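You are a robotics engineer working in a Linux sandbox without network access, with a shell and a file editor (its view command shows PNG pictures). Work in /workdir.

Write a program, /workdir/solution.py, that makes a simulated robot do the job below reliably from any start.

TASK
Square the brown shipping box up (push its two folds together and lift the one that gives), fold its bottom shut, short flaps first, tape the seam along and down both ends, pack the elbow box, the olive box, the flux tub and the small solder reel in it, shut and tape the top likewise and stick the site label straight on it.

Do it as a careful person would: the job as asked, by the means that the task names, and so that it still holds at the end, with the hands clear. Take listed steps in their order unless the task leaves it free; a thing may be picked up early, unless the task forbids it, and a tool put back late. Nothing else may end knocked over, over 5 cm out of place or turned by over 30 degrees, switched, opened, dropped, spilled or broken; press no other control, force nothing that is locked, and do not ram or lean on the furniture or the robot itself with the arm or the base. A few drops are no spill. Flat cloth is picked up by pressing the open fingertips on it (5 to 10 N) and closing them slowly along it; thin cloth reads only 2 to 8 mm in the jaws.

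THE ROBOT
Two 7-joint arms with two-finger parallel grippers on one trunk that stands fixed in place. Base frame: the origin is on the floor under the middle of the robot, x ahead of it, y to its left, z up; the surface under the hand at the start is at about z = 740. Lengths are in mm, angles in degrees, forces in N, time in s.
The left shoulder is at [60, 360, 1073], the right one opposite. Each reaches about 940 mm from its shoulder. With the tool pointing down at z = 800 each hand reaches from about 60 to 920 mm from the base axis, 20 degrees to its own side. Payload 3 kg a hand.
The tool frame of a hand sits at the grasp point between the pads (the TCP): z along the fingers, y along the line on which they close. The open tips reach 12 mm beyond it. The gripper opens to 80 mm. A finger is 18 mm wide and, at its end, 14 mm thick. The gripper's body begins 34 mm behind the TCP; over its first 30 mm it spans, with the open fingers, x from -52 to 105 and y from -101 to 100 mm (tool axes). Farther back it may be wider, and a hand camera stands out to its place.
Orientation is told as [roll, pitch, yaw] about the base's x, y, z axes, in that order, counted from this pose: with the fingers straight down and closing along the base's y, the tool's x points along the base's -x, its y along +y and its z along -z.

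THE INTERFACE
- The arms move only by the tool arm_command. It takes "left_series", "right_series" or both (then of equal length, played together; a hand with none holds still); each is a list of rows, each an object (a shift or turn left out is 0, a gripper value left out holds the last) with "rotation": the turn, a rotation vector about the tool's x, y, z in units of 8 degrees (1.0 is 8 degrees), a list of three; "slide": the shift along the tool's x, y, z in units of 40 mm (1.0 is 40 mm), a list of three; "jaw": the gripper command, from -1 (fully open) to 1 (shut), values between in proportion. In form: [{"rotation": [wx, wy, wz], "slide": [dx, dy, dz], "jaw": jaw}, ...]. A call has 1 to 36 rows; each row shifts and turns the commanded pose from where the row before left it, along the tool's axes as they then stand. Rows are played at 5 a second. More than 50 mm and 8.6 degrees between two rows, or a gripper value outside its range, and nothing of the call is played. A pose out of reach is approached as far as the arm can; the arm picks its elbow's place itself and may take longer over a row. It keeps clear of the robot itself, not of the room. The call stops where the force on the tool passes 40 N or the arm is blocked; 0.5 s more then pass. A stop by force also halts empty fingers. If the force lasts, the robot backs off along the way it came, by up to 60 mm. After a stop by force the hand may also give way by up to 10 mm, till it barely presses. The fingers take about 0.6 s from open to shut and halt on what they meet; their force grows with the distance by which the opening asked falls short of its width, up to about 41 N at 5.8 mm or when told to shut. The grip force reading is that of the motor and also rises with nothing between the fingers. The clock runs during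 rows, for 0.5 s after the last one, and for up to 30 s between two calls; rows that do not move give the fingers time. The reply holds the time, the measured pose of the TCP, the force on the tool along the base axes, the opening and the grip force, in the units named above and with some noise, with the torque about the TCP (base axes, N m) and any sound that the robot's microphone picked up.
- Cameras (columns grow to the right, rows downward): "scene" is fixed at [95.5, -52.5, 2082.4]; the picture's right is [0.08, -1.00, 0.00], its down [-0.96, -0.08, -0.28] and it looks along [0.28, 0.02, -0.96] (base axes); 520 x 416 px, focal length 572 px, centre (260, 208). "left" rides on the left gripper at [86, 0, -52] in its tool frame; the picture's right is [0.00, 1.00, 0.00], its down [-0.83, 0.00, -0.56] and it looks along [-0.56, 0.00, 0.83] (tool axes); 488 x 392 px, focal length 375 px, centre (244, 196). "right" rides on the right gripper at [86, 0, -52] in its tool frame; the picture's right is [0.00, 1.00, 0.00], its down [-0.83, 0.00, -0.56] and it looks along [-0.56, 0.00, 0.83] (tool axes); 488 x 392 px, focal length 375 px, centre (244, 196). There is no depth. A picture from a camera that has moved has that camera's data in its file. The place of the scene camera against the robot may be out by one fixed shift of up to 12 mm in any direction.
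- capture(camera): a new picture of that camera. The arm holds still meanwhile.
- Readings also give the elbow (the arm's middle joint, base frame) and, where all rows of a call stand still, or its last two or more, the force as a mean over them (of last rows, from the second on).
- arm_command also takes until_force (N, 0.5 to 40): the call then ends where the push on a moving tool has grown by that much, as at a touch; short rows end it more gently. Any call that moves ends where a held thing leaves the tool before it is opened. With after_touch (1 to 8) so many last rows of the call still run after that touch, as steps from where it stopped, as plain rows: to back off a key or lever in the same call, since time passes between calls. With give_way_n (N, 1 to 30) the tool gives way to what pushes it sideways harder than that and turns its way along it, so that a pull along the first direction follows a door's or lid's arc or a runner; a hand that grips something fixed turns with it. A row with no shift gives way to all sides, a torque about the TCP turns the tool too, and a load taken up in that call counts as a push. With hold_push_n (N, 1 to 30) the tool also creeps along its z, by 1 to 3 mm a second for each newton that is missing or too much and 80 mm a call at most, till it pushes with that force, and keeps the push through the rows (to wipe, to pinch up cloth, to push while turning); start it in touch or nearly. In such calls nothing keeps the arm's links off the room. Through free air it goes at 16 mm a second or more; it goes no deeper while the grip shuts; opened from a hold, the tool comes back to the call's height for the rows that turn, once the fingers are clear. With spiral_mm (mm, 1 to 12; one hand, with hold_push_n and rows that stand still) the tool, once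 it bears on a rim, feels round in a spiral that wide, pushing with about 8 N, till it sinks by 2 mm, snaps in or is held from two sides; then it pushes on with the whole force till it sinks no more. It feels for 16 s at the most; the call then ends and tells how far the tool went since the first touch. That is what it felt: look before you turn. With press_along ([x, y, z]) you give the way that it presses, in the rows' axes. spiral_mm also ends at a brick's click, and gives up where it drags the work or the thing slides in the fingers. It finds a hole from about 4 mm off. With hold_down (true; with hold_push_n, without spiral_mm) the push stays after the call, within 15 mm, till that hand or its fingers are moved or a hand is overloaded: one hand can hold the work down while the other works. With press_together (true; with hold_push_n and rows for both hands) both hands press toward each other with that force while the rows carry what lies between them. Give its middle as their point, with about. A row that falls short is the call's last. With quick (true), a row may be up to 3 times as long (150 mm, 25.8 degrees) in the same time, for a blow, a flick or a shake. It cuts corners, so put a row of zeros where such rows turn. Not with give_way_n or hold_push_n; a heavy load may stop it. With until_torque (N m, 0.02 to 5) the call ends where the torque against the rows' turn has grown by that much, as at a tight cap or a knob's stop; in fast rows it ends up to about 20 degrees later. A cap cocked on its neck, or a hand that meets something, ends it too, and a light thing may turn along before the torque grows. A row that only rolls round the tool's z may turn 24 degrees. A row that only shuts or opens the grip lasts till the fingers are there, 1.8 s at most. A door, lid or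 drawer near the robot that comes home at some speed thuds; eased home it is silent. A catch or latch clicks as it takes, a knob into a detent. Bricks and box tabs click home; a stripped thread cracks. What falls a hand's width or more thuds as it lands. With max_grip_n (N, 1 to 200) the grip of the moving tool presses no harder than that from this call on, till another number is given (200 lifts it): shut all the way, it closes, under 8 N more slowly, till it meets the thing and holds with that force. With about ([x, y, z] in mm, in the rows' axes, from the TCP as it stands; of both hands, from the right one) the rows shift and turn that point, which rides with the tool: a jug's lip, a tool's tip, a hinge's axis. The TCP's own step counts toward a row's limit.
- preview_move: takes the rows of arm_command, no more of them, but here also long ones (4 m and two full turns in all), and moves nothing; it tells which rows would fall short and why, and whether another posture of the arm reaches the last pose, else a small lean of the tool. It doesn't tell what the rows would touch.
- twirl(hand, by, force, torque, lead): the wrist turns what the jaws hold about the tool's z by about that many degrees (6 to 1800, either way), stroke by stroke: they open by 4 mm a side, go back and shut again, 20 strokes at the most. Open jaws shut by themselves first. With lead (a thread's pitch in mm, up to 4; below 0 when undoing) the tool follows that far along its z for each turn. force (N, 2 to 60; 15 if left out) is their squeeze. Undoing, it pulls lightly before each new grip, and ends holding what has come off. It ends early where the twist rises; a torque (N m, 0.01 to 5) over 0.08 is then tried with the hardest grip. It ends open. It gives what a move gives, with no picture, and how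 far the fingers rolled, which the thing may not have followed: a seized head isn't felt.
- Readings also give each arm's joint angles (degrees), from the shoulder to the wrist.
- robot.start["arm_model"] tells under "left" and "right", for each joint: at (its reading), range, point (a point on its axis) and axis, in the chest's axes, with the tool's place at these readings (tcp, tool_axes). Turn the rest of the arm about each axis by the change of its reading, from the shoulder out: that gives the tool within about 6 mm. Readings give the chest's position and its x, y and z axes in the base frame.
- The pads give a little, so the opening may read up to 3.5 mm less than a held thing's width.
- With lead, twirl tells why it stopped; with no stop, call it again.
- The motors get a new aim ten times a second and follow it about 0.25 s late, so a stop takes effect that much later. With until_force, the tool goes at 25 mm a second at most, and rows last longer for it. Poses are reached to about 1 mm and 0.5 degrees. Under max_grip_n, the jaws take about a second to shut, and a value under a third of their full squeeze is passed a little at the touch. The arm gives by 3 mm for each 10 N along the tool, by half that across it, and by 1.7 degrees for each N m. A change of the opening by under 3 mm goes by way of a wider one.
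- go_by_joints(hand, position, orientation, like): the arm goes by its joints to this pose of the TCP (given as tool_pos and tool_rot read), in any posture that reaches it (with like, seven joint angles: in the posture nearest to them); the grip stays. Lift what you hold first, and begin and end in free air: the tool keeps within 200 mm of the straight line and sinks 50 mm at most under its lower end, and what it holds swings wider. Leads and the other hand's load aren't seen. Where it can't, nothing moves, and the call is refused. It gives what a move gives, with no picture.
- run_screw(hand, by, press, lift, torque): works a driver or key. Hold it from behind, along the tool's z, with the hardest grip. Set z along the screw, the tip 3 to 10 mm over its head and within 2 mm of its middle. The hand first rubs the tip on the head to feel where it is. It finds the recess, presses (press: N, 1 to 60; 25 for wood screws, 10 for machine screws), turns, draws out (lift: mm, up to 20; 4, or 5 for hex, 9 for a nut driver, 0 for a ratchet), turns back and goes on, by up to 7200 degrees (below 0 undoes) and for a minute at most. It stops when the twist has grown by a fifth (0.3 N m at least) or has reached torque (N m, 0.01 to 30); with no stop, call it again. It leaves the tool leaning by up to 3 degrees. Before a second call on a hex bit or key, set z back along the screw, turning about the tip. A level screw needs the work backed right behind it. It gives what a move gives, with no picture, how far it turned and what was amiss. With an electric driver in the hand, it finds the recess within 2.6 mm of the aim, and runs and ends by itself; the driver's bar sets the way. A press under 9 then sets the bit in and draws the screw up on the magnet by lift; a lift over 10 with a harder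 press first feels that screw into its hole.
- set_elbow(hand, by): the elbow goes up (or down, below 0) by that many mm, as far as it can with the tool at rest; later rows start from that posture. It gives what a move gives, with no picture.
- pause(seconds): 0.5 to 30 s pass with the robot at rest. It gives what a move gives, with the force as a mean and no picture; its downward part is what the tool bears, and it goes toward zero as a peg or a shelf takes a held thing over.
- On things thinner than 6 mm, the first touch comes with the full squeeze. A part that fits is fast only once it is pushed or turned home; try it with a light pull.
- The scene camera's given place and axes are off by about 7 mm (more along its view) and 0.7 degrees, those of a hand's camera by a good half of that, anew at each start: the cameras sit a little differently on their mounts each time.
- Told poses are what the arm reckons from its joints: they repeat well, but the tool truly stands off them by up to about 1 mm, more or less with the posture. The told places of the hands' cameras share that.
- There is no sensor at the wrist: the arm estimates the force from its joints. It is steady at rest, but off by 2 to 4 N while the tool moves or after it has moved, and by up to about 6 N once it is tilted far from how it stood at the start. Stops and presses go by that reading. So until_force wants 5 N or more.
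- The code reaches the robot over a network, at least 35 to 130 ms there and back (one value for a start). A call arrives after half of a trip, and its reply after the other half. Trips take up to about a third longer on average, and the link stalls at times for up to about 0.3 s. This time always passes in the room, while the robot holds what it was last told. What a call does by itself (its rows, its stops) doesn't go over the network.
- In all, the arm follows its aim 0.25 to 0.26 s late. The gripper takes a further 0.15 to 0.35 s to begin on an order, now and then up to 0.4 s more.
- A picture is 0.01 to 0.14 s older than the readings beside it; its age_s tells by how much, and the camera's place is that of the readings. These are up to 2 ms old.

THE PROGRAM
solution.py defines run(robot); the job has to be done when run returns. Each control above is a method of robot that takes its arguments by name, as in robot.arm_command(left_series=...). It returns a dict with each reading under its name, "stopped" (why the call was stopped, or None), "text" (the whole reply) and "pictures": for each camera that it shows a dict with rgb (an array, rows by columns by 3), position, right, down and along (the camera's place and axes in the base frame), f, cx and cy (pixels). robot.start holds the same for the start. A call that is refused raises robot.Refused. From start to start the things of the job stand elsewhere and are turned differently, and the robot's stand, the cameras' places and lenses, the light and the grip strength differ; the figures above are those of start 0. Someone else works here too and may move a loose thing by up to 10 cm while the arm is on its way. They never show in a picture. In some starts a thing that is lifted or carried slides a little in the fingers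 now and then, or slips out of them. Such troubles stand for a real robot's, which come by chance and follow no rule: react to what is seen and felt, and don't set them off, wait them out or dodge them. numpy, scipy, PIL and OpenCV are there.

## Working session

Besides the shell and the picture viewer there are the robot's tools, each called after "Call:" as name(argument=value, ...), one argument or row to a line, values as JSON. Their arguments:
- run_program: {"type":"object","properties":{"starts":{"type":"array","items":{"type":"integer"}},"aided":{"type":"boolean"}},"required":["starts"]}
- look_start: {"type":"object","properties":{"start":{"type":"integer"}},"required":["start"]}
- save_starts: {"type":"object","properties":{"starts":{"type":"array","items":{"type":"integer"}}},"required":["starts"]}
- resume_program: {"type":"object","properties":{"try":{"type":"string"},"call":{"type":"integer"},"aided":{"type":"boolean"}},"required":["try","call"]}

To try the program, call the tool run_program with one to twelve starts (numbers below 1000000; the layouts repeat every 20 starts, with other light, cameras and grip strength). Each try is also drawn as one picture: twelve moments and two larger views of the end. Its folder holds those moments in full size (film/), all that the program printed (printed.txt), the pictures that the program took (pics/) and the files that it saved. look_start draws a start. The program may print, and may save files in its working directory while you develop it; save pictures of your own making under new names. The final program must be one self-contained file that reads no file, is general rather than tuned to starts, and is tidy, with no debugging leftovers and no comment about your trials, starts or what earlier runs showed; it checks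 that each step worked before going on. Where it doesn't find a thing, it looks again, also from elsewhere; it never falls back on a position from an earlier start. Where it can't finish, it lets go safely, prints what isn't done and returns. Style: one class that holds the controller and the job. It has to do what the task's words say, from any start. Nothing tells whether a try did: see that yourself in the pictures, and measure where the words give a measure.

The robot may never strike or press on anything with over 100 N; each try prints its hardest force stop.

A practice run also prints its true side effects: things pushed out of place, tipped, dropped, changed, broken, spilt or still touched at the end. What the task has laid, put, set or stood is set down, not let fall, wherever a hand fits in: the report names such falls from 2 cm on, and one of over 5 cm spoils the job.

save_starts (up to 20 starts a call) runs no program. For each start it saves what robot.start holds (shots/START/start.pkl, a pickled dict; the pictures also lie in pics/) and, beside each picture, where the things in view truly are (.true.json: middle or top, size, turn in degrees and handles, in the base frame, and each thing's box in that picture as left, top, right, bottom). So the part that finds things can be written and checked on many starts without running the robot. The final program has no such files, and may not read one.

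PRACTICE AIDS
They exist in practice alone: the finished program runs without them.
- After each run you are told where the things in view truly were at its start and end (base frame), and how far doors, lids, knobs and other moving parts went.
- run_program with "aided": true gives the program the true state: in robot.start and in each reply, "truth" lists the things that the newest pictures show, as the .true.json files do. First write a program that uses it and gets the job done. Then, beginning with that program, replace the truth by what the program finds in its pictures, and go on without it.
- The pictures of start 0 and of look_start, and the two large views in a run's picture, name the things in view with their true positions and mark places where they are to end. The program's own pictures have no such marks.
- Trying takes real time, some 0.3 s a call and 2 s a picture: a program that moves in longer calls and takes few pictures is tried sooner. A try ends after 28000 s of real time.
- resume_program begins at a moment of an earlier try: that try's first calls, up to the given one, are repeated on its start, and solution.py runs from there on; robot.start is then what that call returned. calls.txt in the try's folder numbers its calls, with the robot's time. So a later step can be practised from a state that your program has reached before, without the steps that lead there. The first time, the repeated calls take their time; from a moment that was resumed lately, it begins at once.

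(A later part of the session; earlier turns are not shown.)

```bash
cd /workdir && ls && ls dev && cat b.sh && wc -l dev/p*.py dev/harness.py dev/x.py && cat dev/p1.py
```

```text
__pycache__
b.sh
crop.py
dev
mk.sh
mont.py
pics
runs
shots
solution.py
start0
v
base.py
c1.py
c2.py
c3.py
c4.py
caps.py
col.py
col2.py
e1.py
g20.py
harness.py
ik.py
k1.py
k10.py
k11.py
k12.py
k2.py
k3.py
k4.py
k5.py
k6.py
k6b.py
k7.py
k9.py
kin.py
layouts.py
off.py
ortho.py
p1.py
p2.py
p3.py
p4.py
p9.py
t1.py
tp.py
x.py
#!/bin/bash
# ./b.sh final | ./b.sh [LAST] [run_dir_prefix stage]   (V=1 for forces)
cd /workdir; cat dev/p[1-9].py > solution.py
[ "$1" = final ] && exit
S=None
if [ -n "$2" ]; then f=$(ls runs/$2*/state$3.pkl runs/$2*/*/state$3.pkl 2>/dev/null | head -1); S="'$(base64 -w0 $f)'"; python3 -c "import pickle;print('$f call',pickle.load(open('$f','rb'))[1])"; fi
{ echo "LAST=${1:-99}; VERBOSE=${V:-0}; STATE=$S"; cat dev/harness.py; [ -n "$X" ] && cat $X; } >> solution.py
python3 -m py_compile solution.py
  498 dev/p1.py
  146 dev/p2.py
  150 dev/p3.py
   75 dev/p4.py
   22 dev/p9.py
   54 dev/harness.py
   37 dev/x.py
  982 total
"""Sets up a shipping box, packs it, tapes it shut and labels it.

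Lengths are in mm and angles in degrees. A pose is a pair (position, axes). A place on the table is
[x, y, yaw]. At the box, v points across it away from the robot and u along its seam to the right.
"""
import math

import cv2
import numpy as np
from scipy.optimize import minimize
from scipy.spatial.transform import Rotation

HANDS = ('left', 'right')
UP = np.array([0.0, 0.0, 1.0])
FINGERS_DOWN = np.diag([-1.0, 1.0, -1.0])
SHOULDER = {'left': (60, 360), 'right': (60, -360)}
HOME = {'left': (450, 300, 1150), 'right': (450, -500, 1150)}
PLAIN_POSTURE, ELBOW_BACK = [0, -15, 0, 130, 0, 60, 0], [92, 37, -27, 94, -32, 69, -60]
CAMERA_IN_TOOL = (86, 0, -52)
TABLE = 740.0
SAFE_HEIGHT = 1120.0

LONG, SHORT, WALL, FLAP, CARD = 240.0, 170.0, 101.0, 86.0, 3.5
HALF_U, HALF_V = LONG / 2 + CARD, SHORT / 2 + CARD
RIM_INVERTED, RIM_UPRIGHT = TABLE + FLAP + WALL, TABLE + CARD + WALL
SPREAD = -22.0

# The gun as it lies: x towards its nose, z up, from the middle of its outline.
GUN_LEVEL = 769.0
GUN_GRIP = (-127.0, -17.5, 0.0)
GUN_CORE = (33.0, 9.0, 27.0)
GUN_ROLLER = (141.0, -50.0, 0.0)
GUN_REACH = GUN_ROLLER[0] - GUN_GRIP[0]
ROLLER_RADIUS = 12.6
ROLLER_ON_WALL = HALF_U + ROLLER_RADIUS
GUN_HANGING = np.array([[0.0, 0.0, 1.0], [0.0, -1.0, 0.0], [1.0, 0.0, 0.0]])
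GUN_IN_LINE = 66.0
TAIL = 48.0

TRAY_FLOOR = 744.0
# name: length, width, height, colour of the top, place across the box, the item that it stands on
ITEMS = {
    'elbow box': (76, 48, 40, 'blue', 40, None),
    'olive box': (54, 40, 32, 'yellow', -32, None),
    'flux tub': (52, 52, 40, 'red', 33, 'elbow box'),
    'small solder reel': (52, 52, 30, 'green', -29, 'olive box'),
}
LABEL_LENGTH, LABEL_WIDTH, LABEL_LEVEL = 114.0, 76.0, 815.0


class Trouble(Exception):
    """A step did not go as it should."""


def vec(*values):
    return np.array(values, float)


def sind(angle):
    return math.sin(math.radians(angle))


def cosd(angle):
    return math.cos(math.radians(angle))


def wrap(angle, period=360):
    return (angle + period / 2) % period - period / 2


def turned(axis, angle):
    return Rotation.from_rotvec(np.asarray(axis, float) * math.radians(angle)).as_matrix()


def tool_axes(along, camera_side):
    """The axes of a tool whose fingers point one way while its camera stands out to another."""
    z = along / np.linalg.norm(along)
    x = camera_side - (camera_side @ z) * z
    x = x / np.linalg.norm(x)
    return np.column_stack([x, np.cross(z, x), z])


def touching(point, axes, spot):
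    """The pose that brings a spot of the tool to a point."""
    return point - axes @ vec(*spot), axes


def shifted(pose, shift):
    return pose[0] + shift, pose[1]


def box_frame(place, height):
    """The middle of a place at some height, with its directions u and v."""
    v = vec(cosd(place[2]), sind(place[2]), 0)
    return vec(place[0], place[1], height), np.cross(v, UP), v


def block(xs, ys, zs):
    return np.array([(x, y, z) for x in xs for y in ys for z in zs], float)


def drum(x, y, radius, zs):
    return np.array([(x + radius * cosd(a), y + radius * sind(a), z) for a in range(0, 360, 15) for z in zs])


def carton(quarters, bottom, top):
    """The squared box on the table as a shape.

    It has been rolled away from the robot by so many quarter turns from upright; bottom and top
    are the angles by which its (short, long) flaps are folded in.
    """
    plates = []
    for reach, span, order, kind in ((HALF_U, HALF_V, [1, 0, 2], 0), (HALF_V, HALF_U, [0, 1, 2], 1)):
        for side in (1, -1):
            plates.append(block([side * reach], [-span, span], [-WALL / 2, WALL / 2])[:, order])
            for end, angle in ((-1, bottom[kind]), (1, top[kind])):
                hinge = WALL / 2 + CARD * sind(angle)
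                edges = ((reach, hinge), (reach - FLAP * sind(angle), hinge + FLAP * cosd(angle)))
                plates.append(np.array([(side * a, b, end * z) for a, z in edges for b in (-span, span)])[:, order])
    plates = np.array(plates) @ turned((0, 1, 0), 90 * quarters).T
    return {'brown': list(plates + UP * (TABLE - plates[..., 2].min()))}


def item_top(name, level=TRAY_FLOOR):
    length, width, height, colour = ITEMS[name][:4]
    z = [level + height]
    if length == width:
        return {colour: [drum(0, 0, width / 2, z)]}
    ends = [-length / 2, length / 2]
    return {colour: [block(ends, [1, width / 2], z)], 'white': [block(ends, [-width / 2, 1], z)]}


def label_sheet(level):
    return {'white': [block([-LABEL_LENGTH / 2, LABEL_LENGTH / 2], [-LABEL_WIDTH / 2, LABEL_WIDTH / 2], [level])]}


def outline(corners, place):
    return ((corners @ turned(UP, place[2]).T)[:, :2] + place[:2]).astype(np.float32)


def hand_underside(gap):
    return np.vstack([block([-31, 31], np.linspace(-101, 101, 9), [-34]), block([-52], [-17, 17], [-45]),
                      block([45, 65, 85, 105], [-20, 20], [-37]), block([-9, 9], [-gap / 2 - 14, gap / 2 + 14], [12])])


# A shape names, for each colour, the convex pieces that show it.
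FLAT_BOX = {'brown': [block([-136, 136], [-205, 205], [TABLE + 8])]}
LYING_GUN = {'red': [drum(33, 9, 38, [797]), block([-153, -24], [-28, -7], [754, 785])],
             'brown': [drum(33 + 47 * cosd(a), 9 + 47 * sind(a), 6, [794]) for a in range(0, 360, 20)]}


class Packer:
    def __init__(self, robot):
        self.robot = robot
        self.readings = {}
        self.sounds = ''
        self.note(robot.start)
        self.aim = {hand: self.pose(hand) for hand in HANDS}
        self.mount_error = {hand: np.zeros(3) for hand in HANDS}
        self.colour_cast = {hand: np.zeros(2) for hand in HANDS}
        self.view = None
        self.box = None
        self.gun = None
        self.label = None
        self.items = {}
        self.lying_place = None
        self.work_place = None
        self.roller_in_tool = None
        self.gun_in_tool = None
        self.core_size = None

    # ---------------------------------------------------------------- moving

    def note(self, reply):
        self.readings.update(reply)
        self.sounds += ' '.join(line for line in reply['text'].splitlines() if line.startswith('heard'))
        return reply

    def pose(self, hand):
        turn = Rotation.from_euler('xyz', self.readings[hand + '_tool_rot'], degrees=True).as_matrix()
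        return vec(*self.readings[hand + '_tool_pos']), turn @ FINGERS_DOWN

    def force(self, hand):
        return vec(*self.readings[hand + '_ft_force'])

    def opening(self, hand):
        return self.readings[hand + '_finger_gap']

    def pause(self, seconds):
        self.note(self.robot.pause(seconds=seconds))

    def grip(self, hand, gap, squeeze=200):
        rows = [{'jaw': 1 - gap / 40}] + [{}] * 3
        self.note(self.robot.arm_command(**{hand + '_series': rows}, max_grip_n=squeeze))

    def rows_through(self, ways, step, turn):
        """Rows that lead each hand from its commanded pose through its list of poses, in step."""
        rows = {hand: [] for hand in ways}
        at = {hand: self.aim[hand] for hand in ways}
        for k in range(max(map(len, ways.values()))):
            goals = {hand: way[min(k, len(way) - 1)] for hand, way in ways.items()}
            shifts = {hand: goals[hand][0] - at[hand][0] for hand in ways}
            turns = {hand: Rotation.from_matrix(at[hand][1].T @ goals[hand][1]).as_rotvec() for hand in ways}
            count = math.ceil(max([0.5] + [np.linalg.norm(shifts[hand]) / step for hand in ways]
                                  + [math.degrees(np.linalg.norm(turns[hand])) / turn for hand in ways]))
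            for hand in ways:
                for i in range(count):
                    axes = at[hand][1] @ Rotation.from_rotvec(turns[hand] * i / count).as_matrix()
                    rows[hand].append({'slide': (axes.T @ shifts[hand] / count / 40).tolist(),
                                       'rotation': (np.degrees(turns[hand]) / count / 8).tolist()})
            at = goals
        return rows

    def attempt(self, left=None, right=None, step=45, turn=8, gap=None, pressing=False, **options):
        """Moves through lists of poses and tells whether the hands got to the end.

        A hand that is pressing goes on from its commanded pose, a free one from its measured pose.
        """
        ways = {hand: way for hand, way in zip(HANDS, (left, right)) if way}
        if not pressing:
            self.aim.update({hand: self.pose(hand) for hand in ways})
        rows = self.rows_through(ways, step, turn)
        if gap is not None:
            for series in rows.values():
                series[0]['jaw'] = 1 - gap / 40
        for first in range(0, max(map(len, rows.values())), 36):
            part = {hand + '_series': series[first:first + 36] for hand, series in rows.items()}
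            reply = self.note(self.robot.arm_command(**part, **options))
            if reply['stopped'] or 'out of reach' in reply['text']:
                self.aim.update({hand: self.pose(hand) for hand in ways})
                return False
        self.aim.update({hand: way[-1] for hand, way in ways.items()})
        return True

    def move(self, *ways, **options):
        if not self.attempt(*ways, **options):
            raise Trouble(self.readings['stopped'] or 'a pose was out of reach')

    def move_both(self, pairs, **options):
        self.move([pair[0] for pair in pairs], [pair[1] for pair in pairs], **options)

    @staticmethod
    def tilt_and_yaw(axes, near):
        """Splits an orientation into a tilt and a yaw, which is counted within half a turn of a given one."""
        hinge = np.cross(-UP, axes[:, 2])
        size = np.linalg.norm(hinge)
        tilt = hinge / max(size, 1e-9) * math.atan2(size, -axes[2, 2])
        level = Rotation.from_rotvec(-tilt).as_matrix() @ axes @ FINGERS_DOWN
        return np.append(tilt, near + wrap(math.degrees(math.atan2(level[1, 0], level[0, 0])) - near))

    def way_over(self, hand, goal, height):
        """Up to a height, across while the wrist turns the way that it can, and down to a pose."""
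        sense = 1 if hand == 'left' else -1
        rolled = sense * (self.readings[hand + '_joint angles'][6] - 30)
        ends = [np.concatenate([position[:2], [max(position[2], height)], self.tilt_and_yaw(axes, near)])
                for (position, axes), near in ((self.pose(hand), rolled), (goal, -sense * 75))]
        return [(at[:3], Rotation.from_rotvec(at[3:6]).as_matrix() @ turned(UP, at[6]) @ FINGERS_DOWN)
                for at in np.linspace(*ends, 7)] + [goal]

    def travel(self, left=None, right=None, height=SAFE_HEIGHT, gap=None):
        goals = {hand: goal for hand, goal in zip(HANDS, (left, right)) if goal}
        if self.attempt(**{hand: self.way_over(hand, goal, height) for hand, goal in goals.items()}, gap=gap):
            return
        if self.readings['stopped']:
            raise Trouble(self.readings['stopped'])
        for hand, goal in goals.items():
            way = self.way_over(hand, goal, height)
            if self.attempt(**{hand: way}):
                continue
            self.swing(hand, way[-2])
            self.move(**{hand: [goal]})

    def swing(self, hand, pose, **options):
        orientation = Rotation.from_matrix(pose[1] @ FINGERS_DOWN).as_euler('xyz', degrees=True)
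        try:
            self.note(self.robot.go_by_joints(hand=hand, position=pose[0].tolist(),
                                              orientation=orientation.tolist(), **options))
        except self.robot.Refused as refusal:
            raise Trouble(f'the {hand} hand found no way: {refusal}') from refusal

    def unwind(self, hand):
        """Brings an arm whose shoulder or elbow has wound up back into its plain posture."""
        joints = self.readings[hand + '_joint angles']
        if max(abs(joints[0]), abs(joints[2]), 2 * abs(joints[4])) > 60:
            self.swing(hand, self.pose(hand), like=PLAIN_POSTURE)

    def go_home(self, *hands):
        self.travel(**{hand: (vec(*HOME[hand]), FINGERS_DOWN) for hand in hands or HANDS})
        for hand in hands or HANDS:
            self.unwind(hand)

    # ---------------------------------------------------------------- seeing

    def calibrate(self, hand, pictures):
        """Reads a camera's colour cast off the table and its mounting error off the open fingertips."""
        rgb = cv2.GaussianBlur(pictures[-1]['rgb'], (0, 0), 1.2) + 4.0
        red, blue = np.log(rgb[..., 0] / rgb[..., 1]), np.log(rgb[..., 2] / rgb[..., 1])
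        table = (red < 0.08) & (blue > -0.42) & (red + blue < -0.2) & (rgb[..., 1] > 60)
        if table.mean() > 0.05:
            self.colour_cast[hand] = vec(np.median(red[table]) + 0.13, np.median(blue[table]) + 0.18)
        bright = np.max([cv2.GaussianBlur(picture['rgb'], (0, 0), 0.8).max(2) for picture in pictures], 0)[270:]
        pads = []
        for corner in (bright[:, :160], bright[:, :-161:-1]):
            dark = (corner < np.median(corner[75:95, 55:75]) + 18).astype(np.uint8)
            parts = cv2.connectedComponents(cv2.morphologyEx(dark, cv2.MORPH_OPEN, np.ones((3, 3))))[1]
            rows, columns = np.nonzero(parts == np.median(parts[75:95, 55:75]))
            if not len(rows) or rows.min() == 0 or columns.max() > 135:
                return
            pads.append((columns.max(), rows.min() + 270))
        (left_reach, left_top), (right_reach, right_top) = pads
        if abs(left_top - right_top) < 7:
            focal, middle_x, middle_y = (pictures[-1][key] for key in ('f', 'cx', 'cy'))
            depth = focal * 80 / (2 * middle_x - left_reach - right_reach - 1)
            self.mount_error[hand] = vec((right_reach - left_reach) / 2 * depth / focal,
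                                         32.2 - ((left_top + right_top) / 2 - middle_y) * depth / focal,
                                         101.7 - depth)

    def capture(self, hand):
        return self.robot.capture(camera=hand)['pictures'][hand]

    def develop(self, hand, picture):
        """A picture with its camera's corrected place and, for each colour, how surely each pixel has it."""
        axes = np.column_stack([picture[key] for key in ('right', 'down', 'along')])
        rgb = cv2.GaussianBlur(picture['rgb'], (0, 0), 0.8).astype(np.float32) + 4
        red = np.log(rgb[..., 0] / rgb[..., 1]) - self.colour_cast[hand][0]
        blue = np.log(rgb[..., 2] / rgb[..., 1]) - self.colour_cast[hand][1]
        value = rgb.max(2) / np.percentile(rgb.max(2), 99.5)

        def surely(*margins):
            return np.clip(np.min(margins, 0), -1, 1).astype(np.float32)

        plain = 4 - np.hypot(red, blue) / 0.07
        colours = {
            'brown': surely((red - 0.06) / 0.08, (-0.27 - blue) / 0.07, (0.85 - red) / 0.1),
            'tape': surely((red - blue - 1.0) / 0.12, (-0.5 - blue) / 0.1),
            'table': surely((-0.02 - red) / 0.05, (-0.06 - blue) / 0.05, (red + 0.4) / 0.1),
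            'red': surely((red - 0.25) / 0.15, (red + blue - 0.15) / 0.15, (blue + 0.4) / 0.1),
            'blue': surely((blue - red - 0.4) / 0.2, blue / 0.05, (value - 0.55) / 0.1),
            'yellow': surely((-0.35 - blue) / 0.15, (0.14 - red) / 0.06, (value - 0.6) / 0.1),
            'green': surely((-0.36 - red) / 0.12, (0.05 - blue) / 0.1),
            'white': surely((value - 0.82) / 0.08, plain),
        }
        for name in ('blue', 'yellow', 'white'):
            colours[name] = cv2.morphologyEx(colours[name], cv2.MORPH_CLOSE, np.ones((7, 7)))
        colours['green'] = cv2.morphologyEx(colours['green'], cv2.MORPH_CLOSE, np.ones((35, 35)))
        return {'position': vec(*picture['position']) + axes @ self.mount_error[hand], 'axes': axes,
                'focal': picture['f'], 'middle': vec(picture['cx'], picture['cy']) - 0.5, 'colours': colours}

    def look(self, hand):
        self.view = self.develop(hand, self.capture(hand))
        return self.view

    @staticmethod
    def viewpoint(hand, point, distance, slant=19):
        """The pose from which a hand's camera sees a point from the side of that arm's shoulder."""
        azimuth = math.degrees(math.atan2(point[1] - SHOULDER[hand][1], point[0] - SHOULDER[hand][0]))
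        axes = turned(UP, azimuth) @ turned((0, 1, 0), 15) @ FINGERS_DOWN
        sight = turned(UP, azimuth) @ vec(sind(slant), 0, -cosd(slant))
        return touching(point - sight * distance, axes, CAMERA_IN_TOOL)

    @staticmethod
    def pixels(view, points):
        seen = (points - view['position']) @ view['axes']
        return view['middle'] + view['focal'] * seen[..., :2] / np.maximum(seen[..., 2:], 1)

    @staticmethod
    def on_level(view, pixels, level):
        rays = np.column_stack([(pixels - view['middle']) / view['focal'], np.ones(len(pixels))]) @ view['axes'].T
        return view['position'] + rays * ((level - view['position'][2]) / np.minimum(rays[:, 2:], -0.05))

    def overlap(self, view, shape, origin, axes):
        """The sum of a picture's agreement with a shape over the shape's pixels, and their number."""
        total = count = 0
        for colour, pieces in shape.items():
            mask = np.zeros(view['colours'][colour].shape, np.uint8)
            for piece in pieces:
                corners = np.clip(self.pixels(view, piece @ axes.T + origin), -4000, 4000)
                cv2.fillConvexPoly(mask, cv2.convexHull(np.round(corners * 16).astype(np.int32)), 1, shift=4)
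            area = cv2.countNonZero(mask)
            total += cv2.mean(view['colours'][colour], mask)[0] * area
            count += area
        return total, count

    def agreement(self, view, shape, place):
        return self.overlap(view, shape, vec(place[0], place[1], 0), turned(UP, place[2]))

    @staticmethod
    def climb(gain, start, steps):
        for scale in (1.0, 0.4):
            simplex = np.vstack([start, start + np.diag(steps) * scale])
            start = minimize(lambda x: -gain(x), start, method='Nelder-Mead',
                             options={'initial_simplex': simplex, 'xatol': 0.1, 'fatol': 1e9, 'maxfev': 150}).x
        return start

    def fit(self, view, shape, guess):
        """The place near a guess where a shape agrees best with a picture, and how well (1 at best)."""
        place = self.climb(lambda p: self.agreement(view, shape, p)[0], vec(*guess), (8, 8, 5))
        total, count = self.agreement(view, shape, place)
        return place, total / max(count, 200)

    def spot(self, view, shape, yaws, least=0.6):
        """Searches a whole picture for a shape, from the patches that have its first piece's colour and size."""
        colour, pieces = next(iter(shape.items()))
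        single = colour != 'brown'
        corners = pieces[0] if single else np.vstack(pieces)
        size = cv2.contourArea(cv2.convexHull(corners[:, :2].astype(np.float32)))
        level, middle = corners[:, 2].max(), corners.mean(0)
        mask = cv2.morphologyEx((view['colours'][colour] > 0).astype(np.uint8), cv2.MORPH_OPEN, np.ones((3, 3)))
        best, quality = None, least
        for border in cv2.findContours(mask, cv2.RETR_EXTERNAL, cv2.CHAIN_APPROX_SIMPLE)[0]:
            patch = cv2.convexHull(self.on_level(view, border[:, 0], level)[:, :2].astype(np.float32))
            cut_off = border.min() == 0 or (border[:, 0] >= vec(*mask.shape[::-1]) - 1).any()
            if (single and cut_off) or not 0.45 < cv2.contourArea(patch) / size < (1.9 if single else 4):
                continue
            centre = vec(*cv2.minAreaRect(patch)[0], 0)
            guesses = [np.append((centre - turned(UP, yaw) @ middle)[:2], yaw) for yaw in yaws]
            place, match = self.fit(view, shape, max(guesses, key=lambda p: self.agreement(view, shape, p)[0]))
            if match > quality:
                best, quality = place, match
        return best

    def find(self, name, hand, shape, guess, distance, yaws, slant=19):
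        """Looks at where a thing is expected, and round about if it is not there, and returns its place."""
        level = max(piece[:, 2].max() for pieces in shape.values() for piece in pieces)
        wide = distance + 120
        places = [(0, 0, distance), (0, 0, wide), (-90, 0, wide), (90, 0, wide), (0, 130, wide), (0, -130, wide)]
        for dx, dy, away in places:
            target = vec(guess[0] + dx, guess[1] + dy, level)
            for _ in range(3):
                try:
                    self.travel(**{hand: self.viewpoint(hand, target, away, slant)}, gap=80)
                except Trouble:
                    if self.readings['stopped']:
                        raise
                place = self.spot(self.look(hand), shape, yaws)
                if place is None:
                    break
                if away == distance and math.dist(place[:2], target[:2]) < 0.12 * distance:
                    return place
                target, away = vec(place[0], place[1], level), distance
        raise Trouble(f'the {name} was not found')

    def find_box(self, *shapes):
        """Finds the box, which should have the first of some shapes, and tells which of them fits it best."""
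        place = self.find('box', 'right', shapes[0], self.box, 370, range(-30, 31, 10))
        places = [self.fit(self.view, shape, place)[0] for shape in shapes]
        best = int(np.argmax([self.agreement(self.view, *pair)[0] for pair in zip(shapes, places)]))
        self.box = places[best]
        return best

    def find_gun(self):
        self.gun = self.find('tape gun', 'right', LYING_GUN, self.gun, 420, range(-60, 61, 8))
        self.gun[2] = wrap(self.gun[2])

    def find_item(self, name):
        self.items[name] = self.find(name, 'left', item_top(name), self.items[name], 330, range(0, 360, 15), 6)
        return self.items[name]

    def survey(self):
        """Looks the table over, and chooses where to lay the squared box and where to work on it."""
        axes = turned((0, 1, 0), 15) @ FINGERS_DOWN
        sought = {'box': (FLAT_BOX, range(-40, 41, 10)), 'tape gun': (LYING_GUN, range(-60, 61, 8)),
                  'label': (label_sheet(LABEL_LEVEL), range(-40, 41, 10))}
        sought.update({name: (item_top(name), range(0, 360, 15)) for name in ITEMS})
        rounds = (((330, 150), (330, -470)), ((440, 260), (380, -230)), ((470, 40), (480, -480)),
                  ((330, 330), (520, -230)), ((380, 40), (400, -650)))
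        pictures = {hand: [self.robot.start['pictures'][hand]] for hand in HANDS}
        found, edges = {}, []
        for number, cameras in enumerate(rounds):
            self.travel(*(touching(vec(x, y, 1270), axes, CAMERA_IN_TOOL) for x, y in cameras), gap=80)
            for hand in HANDS:
                pictures[hand].append(self.capture(hand))
                self.calibrate(hand, pictures[hand])
                view = self.develop(hand, pictures[hand][-1])
                if number == 0:
                    rows = np.nonzero((view['colours']['table'][:, 120:-120] > 0).mean(1) > 0.3)[0]
                    edges += [self.on_level(view, np.array([[view['middle'][0], row]]), TABLE)[0, 0] for row in rows[:1]]
                for name, (shape, yaws) in sought.items():
                    if name not in found and (hand == 'right') == (name in ('box', 'tape gun')):
                        place = self.spot(view, shape, yaws)
                        if place is not None:
                            found[name] = place
            if number and len(found) == len(sought):
                break
        else:
            raise Trouble('not found: ' + ', '.join(name for name in sought if name not in found))
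        self.box, self.gun, self.label = found['box'], found['tape gun'], found['label']
        self.items = {name: found[name] for name in ITEMS}
        x = max([490.0] + [edge + 115 for edge in edges])
        beside = [place[1] - 65 for place in self.items.values()]
        beside += [corner[1] for corner in self.feeder_outline() if corner[0] < x + 180]
        y = float(np.clip(min(beside) - HALF_U - 35, -200, -160))
        self.work_place = vec(x, y, 0)
        self.lying_place = vec(x, np.clip(self.box[1], -240, -130), 0)

    def feeder_outline(self):
        return outline(block(np.linspace(-57, 86, 6), [-60, 60], [0]), self.label)
```

```bash
cd /workdir && cat dev/p2.py dev/p3.py
```

```text
    # ---------------------------------------------------------------- squaring and turning the box

    @staticmethod
    def on_folds(place, opened, lift, squeeze, leans, slope=None):
        """Both hands at the two folds of the tube.

        Its wall creases are opened by an angle, its lower crease is lifted off the table, and its lower
        long wall has a slope (by default the one that keeps the folds level).
        """
        middle, u, _ = box_frame(place, TABLE + 4 + lift)
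        if slope is None:
            slope = math.degrees(math.atan2(SHORT * sind(opened), LONG + SHORT * cosd(opened)))
        left = LONG * (-u * cosd(slope) + UP * sind(slope))
        right = SHORT * (u * cosd(opened - slope) + UP * sind(opened - slope))
        crease = middle - u * ((left + right) @ u) / 2
        inward = squeeze - 3 * sind(min(opened, 90))
        deep = np.interp(opened, (60, 120), (3, -6))
        return (touching(crease + left + u * inward, tool_axes(u * sind(leans[0]) - UP * cosd(leans[0]), -u),
                         (-9, 0, 9.5)),
                touching(crease + right - u * inward, tool_axes(-u * sind(leans[1]) - UP * cosd(leans[1]), u),
                         (-9, 0, deep)))

    def square_up(self):
        """Squeezes the flat box open between its folds, overbends its creases and lays it down square."""
        self.go_home('left')
        flat = self.box = self.find('box', 'right', FLAT_BOX, self.box, 480, range(-40, 41, 10))

        def held_flat(lift, squeeze):
            return self.on_folds(flat, 2, lift, squeeze, (0, -8), None if lift else 0)

        def opening(angle):
            place = flat + (self.lying_place - flat) * np.clip((angle - 25) / 55, 0, 1)
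            leans = (max(np.interp(angle, (20, 80), (0, 22)), 1.05 * angle - 95),
                     np.interp(angle, (20, 60, 100), (-8, 8, 0)))
            return self.on_folds(place, angle, np.interp(angle, (10, 45, 80, 100), (45, 25, 20, 2)),
                                 np.interp(angle, (60, 100), (4, 1)), leans)

        self.travel(*(shifted(pose, UP * 110) for pose in held_flat(0, -9)), gap=50)
        self.move_both([held_flat(0, -9)], step=25)
        self.move_both([held_flat(0, 1.5)], step=4, pressing=True)
        self.move_both([held_flat(45, 1.5), held_flat(45, 3), held_flat(45, 4)], step=10, pressing=True)
        self.move_both([opening(angle) for angle in np.arange(4, 131, 3)], pressing=True)
        self.pause(8)
        laying = ((130, 44, 41, 0), (115, 40, 40, 0), (100, 34, 40, -5), (90, 26, 38, -10), (87, 16, 36, -10),
                  (86, 9, 34, -10), (85, 4, 28, -10))
        self.move_both([self.on_folds(self.lying_place, angle, 1, 2, leans, slope)
                        for angle, slope, *leans in laying], step=10, pressing=True)
        apart = vec(0, 15, 6)
        self.move([shifted(self.aim['left'], apart), shifted(self.aim['left'], vec(0, 20, 200))],
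                  [shifted(self.aim['right'], vec(0, -30, 6)), shifted(self.aim['right'], vec(0, -40, 60))],
                  step=15, pressing=True)
        self.box = self.lying_place
        self.go_home('left')
        self.find_box(carton(1, (0, 0), (0, 0)))

    def quarter_turn(self, quarters, bottom, goal, spot, first, leans, gap):
        """Clamps the box by its end walls and rolls it a quarter turn away from the robot onto a new place.

        The fingers take hold at a spot (v, z) from the middle of the end walls. The cameras stand out
        towards the robot by the angle first at the start, and the tools lean out from the walls' normals.
        """
        start = self.box
        corners = np.vstack(carton(quarters, bottom, (0, 0))['brown'])
        corners -= UP * corners[:4, 2].mean()

        def clamp(angle, lift, half):
            share = np.clip((angle - 15) / 65, 0, 1)
            roll = turned((0, 1, 0), angle)
            middle, u, v = box_frame(start + (goal - start) * share, TABLE + lift - (corners @ roll.T)[:, 2].min())
            across, _, high = roll @ vec(spot[0], 0, spot[1])
            camera_side = UP * cosd(first - angle) - v * sind(first - angle)
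            lean = np.interp(angle, (0, 90), leans)
            return [touching(middle + v * across + UP * high - side * u * half,
                             tool_axes(side * u * cosd(lean) - camera_side * sind(lean), camera_side), (9, 0, 12))
                    for side in (1, -1)]

        tight = HALF_U - 9
        self.travel(*clamp(0, 130, 150), gap=gap)
        self.move_both([clamp(0, 0, 150)], step=30)
        self.move_both([clamp(0, 0, HALF_U + 5)], step=10)
        self.move_both([clamp(0, 0, tight)], step=3, pressing=True)
        self.move_both([clamp(0, 20, tight)] + [clamp(angle, 20, tight) for angle in range(5, 91, 5)],
                       step=20, pressing=True)
        self.move_both([clamp(90, -1, tight)], step=5, pressing=True)
        self.pause(2)
        self.move_both([clamp(90, -1, HALF_U + 4)], step=3, pressing=True)
        self.move_both([clamp(90, 0, 150), clamp(90, 130, 160)], step=25)
        self.box = goal
        self.go_home()
        self.find_box(carton(quarters + 1, bottom, (0, 0)))

    def turn_bottom_up(self):
        self.quarter_turn(1, (0, 0), self.work_place, (-10, 52), 60, (28, 28), 50)

    def turn_upright(self):
        self.find_box(carton(2, (90, 90), (0, 0)))
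        self.quarter_turn(2, (90, 90), self.lying_place, (-52, 15), 60, (28, 28), 50)
        self.quarter_turn(3, (90, 90), self.work_place, (-38, 60), 90, (10, 28), 36)

    # ---------------------------------------------------------------- flaps

    def on_short_flaps(self, rim, angle, lift=0):
        """Both open hands with their inner fingers on the outside of the short flaps."""
        middle, u, v = box_frame(self.box, rim - 4)
        radius = np.interp(angle, (0, 15, 90, 105), (75, 72, 36, 34))
        inward = radius * sind(angle) - CARD * cosd(angle) - np.interp(angle, (80, 100), (52, 42))
        height = radius * cosd(angle) + CARD * sind(angle) + 12 + lift
        return [(middle - side * u * (LONG / 2 - inward) + UP * height, tool_axes(-UP, -v)) for side in (1, -1)]

    def on_long_flaps(self, rim, angle, lift=0, inside=False):
        """Both shut hands on the long flaps, the left one on the near flap."""
        middle, u, v = box_frame(self.box, rim)
        radius = np.interp(angle, (0, 90), (72, 60))
        inward = radius * sind(angle) + (12 if inside else -12 - CARD * cosd(angle))
        height = radius * cosd(angle) + (0 if inside else CARD * sind(angle)) + lift
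        return [touching(middle - side * (v * (SHORT / 2 - inward) + u * (45 + lift / 2)) + UP * height,
                         tool_axes(side * u * sind(20) - UP * cosd(20), -side * u), (9, 0, 12)) for side in (1, -1)]

    def fold_flaps(self, rim, long_flaps_at):
        """Overbends the short flaps so that they stay down, then folds the long ones over them."""
        for overbend in (156, 162, 166):
            self.travel(*self.on_short_flaps(rim, -15, 50), gap=80)
            self.move_both([self.on_short_flaps(rim, -15)], step=25)
            self.move_both([self.on_short_flaps(rim, angle) for angle in [*range(0, 150, 15), overbend]],
                           step=15, pressing=True)
            self.pause(10)
            self.move_both([self.on_short_flaps(rim, 125), self.on_short_flaps(rim, 90, 10),
                            self.on_short_flaps(rim, 90, 130)], step=25, pressing=True)
            first = long_flaps_at - 14
            self.travel(*self.on_long_flaps(rim, first, 50), gap=0)
            self.move_both([self.on_long_flaps(rim, angle) for angle in np.arange(first, 1, 7)], step=20)
            if self.attempt(*zip(*(self.on_long_flaps(rim, angle) for angle in (10, 20, 30, 40))),
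                            pressing=True, until_force=15):
                break
            self.move_both([self.on_long_flaps(rim, first), self.on_long_flaps(rim, first, 60)], step=20)
        else:
            raise Trouble('the long flaps catch on the short ones')
        self.move_both([self.on_long_flaps(rim, angle) for angle in (50, 60, 75, 88, 93)], step=15, pressing=True)
        self.pause(10)
        self.move_both([self.on_long_flaps(rim, 60), self.on_long_flaps(rim, 30), self.on_long_flaps(rim, 20, 60)],
                       step=20, pressing=True)
        self.go_home()

    def fold_bottom(self):
        self.fold_flaps(RIM_INVERTED, 0)
        self.find_box(carton(2, (88, 52), (0, 0)))

    # ---------------------------------------------------------------- taping

    def on_gun_handle(self, tipped, lift=0, reach=GUN_REACH):
        """The right hand on the handle of the gun, which is tipped up on its roller by an angle.

        The hand starts upright and leans to meet the gun, with which it is in line from GUN_IN_LINE on.
        """
        axes = turned(UP, self.gun[2])
        nose = vec(GUN_ROLLER[0] + ROLLER_RADIUS, GUN_GRIP[1], 0)
        grip = nose + turned((0, 1, 0), tipped) @ vec(-reach - ROLLER_RADIUS, 0, GUN_LEVEL - TABLE)
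        lean = np.interp(tipped, (0, GUN_IN_LINE, 90), (0, 90 - GUN_IN_LINE, 0))
        return (vec(self.gun[0], self.gun[1], TABLE + lift) + axes @ grip,
                axes @ turned((0, 1, 0), -lean) @ turned(UP, 180) @ FINGERS_DOWN)

    def take_gun(self):
        """Tips the gun up in a loose grip till it is in line with the fingers, grips it hard and measures it."""
        self.find_gun()
        self.travel(right=self.on_gun_handle(0, 70, GUN_REACH - 70), height=1000, gap=60)
        self.move(right=[self.on_gun_handle(0)], step=20)
        self.grip('right', 0, 15)
        if not 17 < self.opening('right') < 27:
            raise Trouble('the tape gun was missed')
        self.move(right=[self.on_gun_handle(angle) for angle in np.linspace(0, GUN_IN_LINE, 15)], pressing=True)
        self.grip('right', 0)
        self.move(right=[self.on_gun_handle(GUN_IN_LINE, 15), self.on_gun_handle(90, 12)], step=25)
        if self.attempt(right=[self.on_gun_handle(90, -20)], step=2, until_force=6):
            raise Trouble('the tape gun did not touch the table')
        reach = self.pose('right')[0][2] - TABLE - ROLLER_RADIUS
        print(reach, self.force('right'))
        self.move(right=[self.on_gun_handle(90, 60)], step=20)
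        self.sight_gun(reach)
        print(self.roller_in_tool)

    def sight_gun(self, reach=None):
        """Measures by the red core of its roll how the gun sits in the fingers.

        The first time, its reach from the fingers to the roller's axis has to be given.
        """
        view = self.look('right')
        position, axes = self.pose('right')
        mask = cv2.morphologyEx((view['colours']['red'] > 0).astype(np.uint8), cv2.MORPH_CLOSE, np.ones((3, 3)))
        for border in cv2.findContours(mask, cv2.RETR_EXTERNAL, cv2.CHAIN_APPROX_NONE)[0]:
            left, top, width, height = cv2.boundingRect(border)
            if 120 < width < 190 and 25 < height < 110 and 60 < left < 190 and top > 0:
                break
        else:
            raise Trouble('the tape gun sits askew in the fingers')
        middle, size, _ = cv2.fitEllipse(border)
        eye = (view['position'] - position) @ axes
        ray = view['axes'] @ np.append(middle - view['middle'], view['focal']) @ axes / max(size)
        core_to_roller = vec(*GUN_ROLLER) - GUN_CORE
        if reach is not None:
            self.core_size = (reach - core_to_roller[0] - eye[2]) / ray[2]
        core = eye + ray * self.core_size
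        print('core', core, self.core_size, size)
        core[1] = GUN_GRIP[1] - GUN_CORE[1]
        self.gun_in_tool = turned((0, 1, 0), math.degrees(math.atan2(core[0] - GUN_CORE[2], core[2]))) @ GUN_HANGING
        self.roller_in_tool = core + self.gun_in_tool @ core_to_roller

    def put_gun_back(self):
        """Stands the gun on its roller where it came from and lays it down in a loose grip."""
        reach = self.roller_in_tool[2]
        self.travel(right=self.on_gun_handle(GUN_IN_LINE, 25, reach), height=1100)
        self.attempt(right=[self.on_gun_handle(GUN_IN_LINE, -3, reach)], step=4, until_force=6)
        self.grip('right', 0, 15)
        self.move(right=[self.on_gun_handle(angle, 0, reach) for angle in np.linspace(GUN_IN_LINE - 3, 0, 18)])
        self.grip('right', 60)
        self.move(right=[self.on_gun_handle(0, 70, reach - 70)], step=25)

    def on_roller(self, top, along, height, lean=0, across=0):
        """The right hand that puts the axis of the gun's roller at a place by the box's top."""
        middle, u, v = box_frame(self.box, top)
        nose, back = u * sind(lean) - UP * cosd(lean), -u * cosd(lean) - UP * sind(lean)
        axes = np.column_stack([nose, back, np.cross(nose, back)]) @ self.gun_in_tool.T
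        return touching(middle + u * along + UP * height + v * across, axes, self.roller_in_tool)

    def on_seam(self, top, height, back=0):
        """The open left hand with a finger on each long flap, leaning away from where the tape starts."""
        middle, u, v = box_frame(self.box, top + height)
        along = (u * cosd(125) + v * sind(125)) * sind(47) - UP * cosd(47)
        return touching(middle + u * (40 - back / 3) - v * back, tool_axes(along, UP), (-9, 0, 12))

    def on_left_end(self, top, height):
        """The open left hand on the top at its left end, a finger on each side of the tape."""
        middle, u, _ = box_frame(self.box, top + height)
        return touching(middle - u * 85, tool_axes(u * sind(30) - UP * cosd(30), -u), (9, 0, 12))

    def roll(self, top, *places, **options):
        self.move(right=[self.on_roller(top, *place) for place in places], **options)
        position, axes = self.pose('right'); m, u, v = box_frame(self.box, top); q = position + axes @ self.roller_in_tool - m
        print('   roller', vec(*places[-1]), vec(q @ u, q[2], q @ v), self.opening('right'))

    def roller_lag(self):
        """How far the arm has given way at the roller, along the seam and upwards."""
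        (position, axes), (aim, aimed_axes) = self.pose('right'), self.aim['right']
        lag = position - aim + (axes - aimed_axes) @ self.roller_in_tool
        return lag @ box_frame(self.box, 0)[1], lag[2]

    def press_on_wall(self, top, place, lag):
        """Presses the roller on an end wall till the arm gives way by a distance, correcting the box's place."""
        free, side = self.opening('right'), np.sign(place[0])
        for _ in range(4):
            self.roll(top, place, step=4, pressing=True)
            missing = lag - side * self.roller_lag()[0]
            if missing < 0.7 or (missing < 4 and self.opening('right') > free + 0.6):
                return
            self.box = self.box - side * box_frame(self.box, 0)[1] * min(1.5 * missing, 8)
        raise Trouble('the box gives way to the tape gun')

    def run_tape(self, top):
        """Rolls the tape up the left wall, along the seam and down the right wall, and cuts it there."""
        wall = ROLLER_ON_WALL
        self.travel(left=self.on_seam(top, 70, 110), height=top + 130, gap=80)
        self.swing('left', self.on_seam(top, 70, 110), like=ELBOW_BACK)
        self.move([self.on_seam(top, 45, 110)])
        self.travel(right=self.on_roller(top, 220, 85, -20, 25), height=top + 330)
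        self.roll(top, (-wall - 25, 85, -20, 25), (-wall - 25, 40))
        self.move([self.on_seam(top, 70, 60), self.on_seam(top, 70)], step=30)
        self.move([self.on_seam(top, 20), self.on_seam(top, -8)], step=10)
        self.roll(top, (-wall - 15, 0), (-wall - 10, -TAIL), step=25)
        self.sounds = ''
        self.press_on_wall(top, (-wall + 18, -TAIL), 12)
        self.roll(top, (-wall + 18, -4), step=6, pressing=True)
        self.roll(top, (-wall + 19, 6), (-wall + 22, 11), (-wall + 30, 10), (-wall + 38, 5, -3), step=4, pressing=True)
        self.move([self.on_seam(top, 25), self.on_seam(top, 25, 110)], step=20)
        self.roll(top, (0, 5, -10), (60, 4, -25), step=10, pressing=True)
        self.move([self.on_seam(top, 60, 150), shifted(self.on_left_end(top, 60), vec(-100, 60, 0)),
                   self.on_left_end(top, 30)])
        self.move([self.on_left_end(top, -6)], step=10)
        self.roll(top, (105, 0, -52), step=10, turn=4, pressing=True)
        for beyond in (3, 9, 15):
            self.roll(top, (wall + beyond, 0, -52), (wall + beyond, -6, -52), step=6, pressing=True)
            if self.roller_lag()[1] < 4:
                break
        self.press_on_wall(top, (wall - 14, -6, -52), 9)
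        self.roll(top, (wall - 14, -TAIL + 5, -52), step=6, pressing=True)
        self.roll(top, (wall - 11, -TAIL + 2, -41), step=6, turn=2, pressing=True)
        self.roll(top, (wall + 65, -TAIL, -37), step=10, pressing=True)
        self.roll(top, (wall + 120, 20, -20))
        self.move([self.on_left_end(top, 40)], step=20)
        self.go_home('left')

    def tape_pictures(self, top):
        middle, u, v = box_frame(self.box, top)
        for hand, side in zip(HANDS, (-1, 1)):
            axes = tool_axes(-UP * cosd(12) - side * u * sind(12), side * u)
            self.travel(**{hand: touching(middle + side * u * 300 + UP * 200, axes, CAMERA_IN_TOOL)}, gap=80)
            self.capture(hand)
        self.go_home('left')
```

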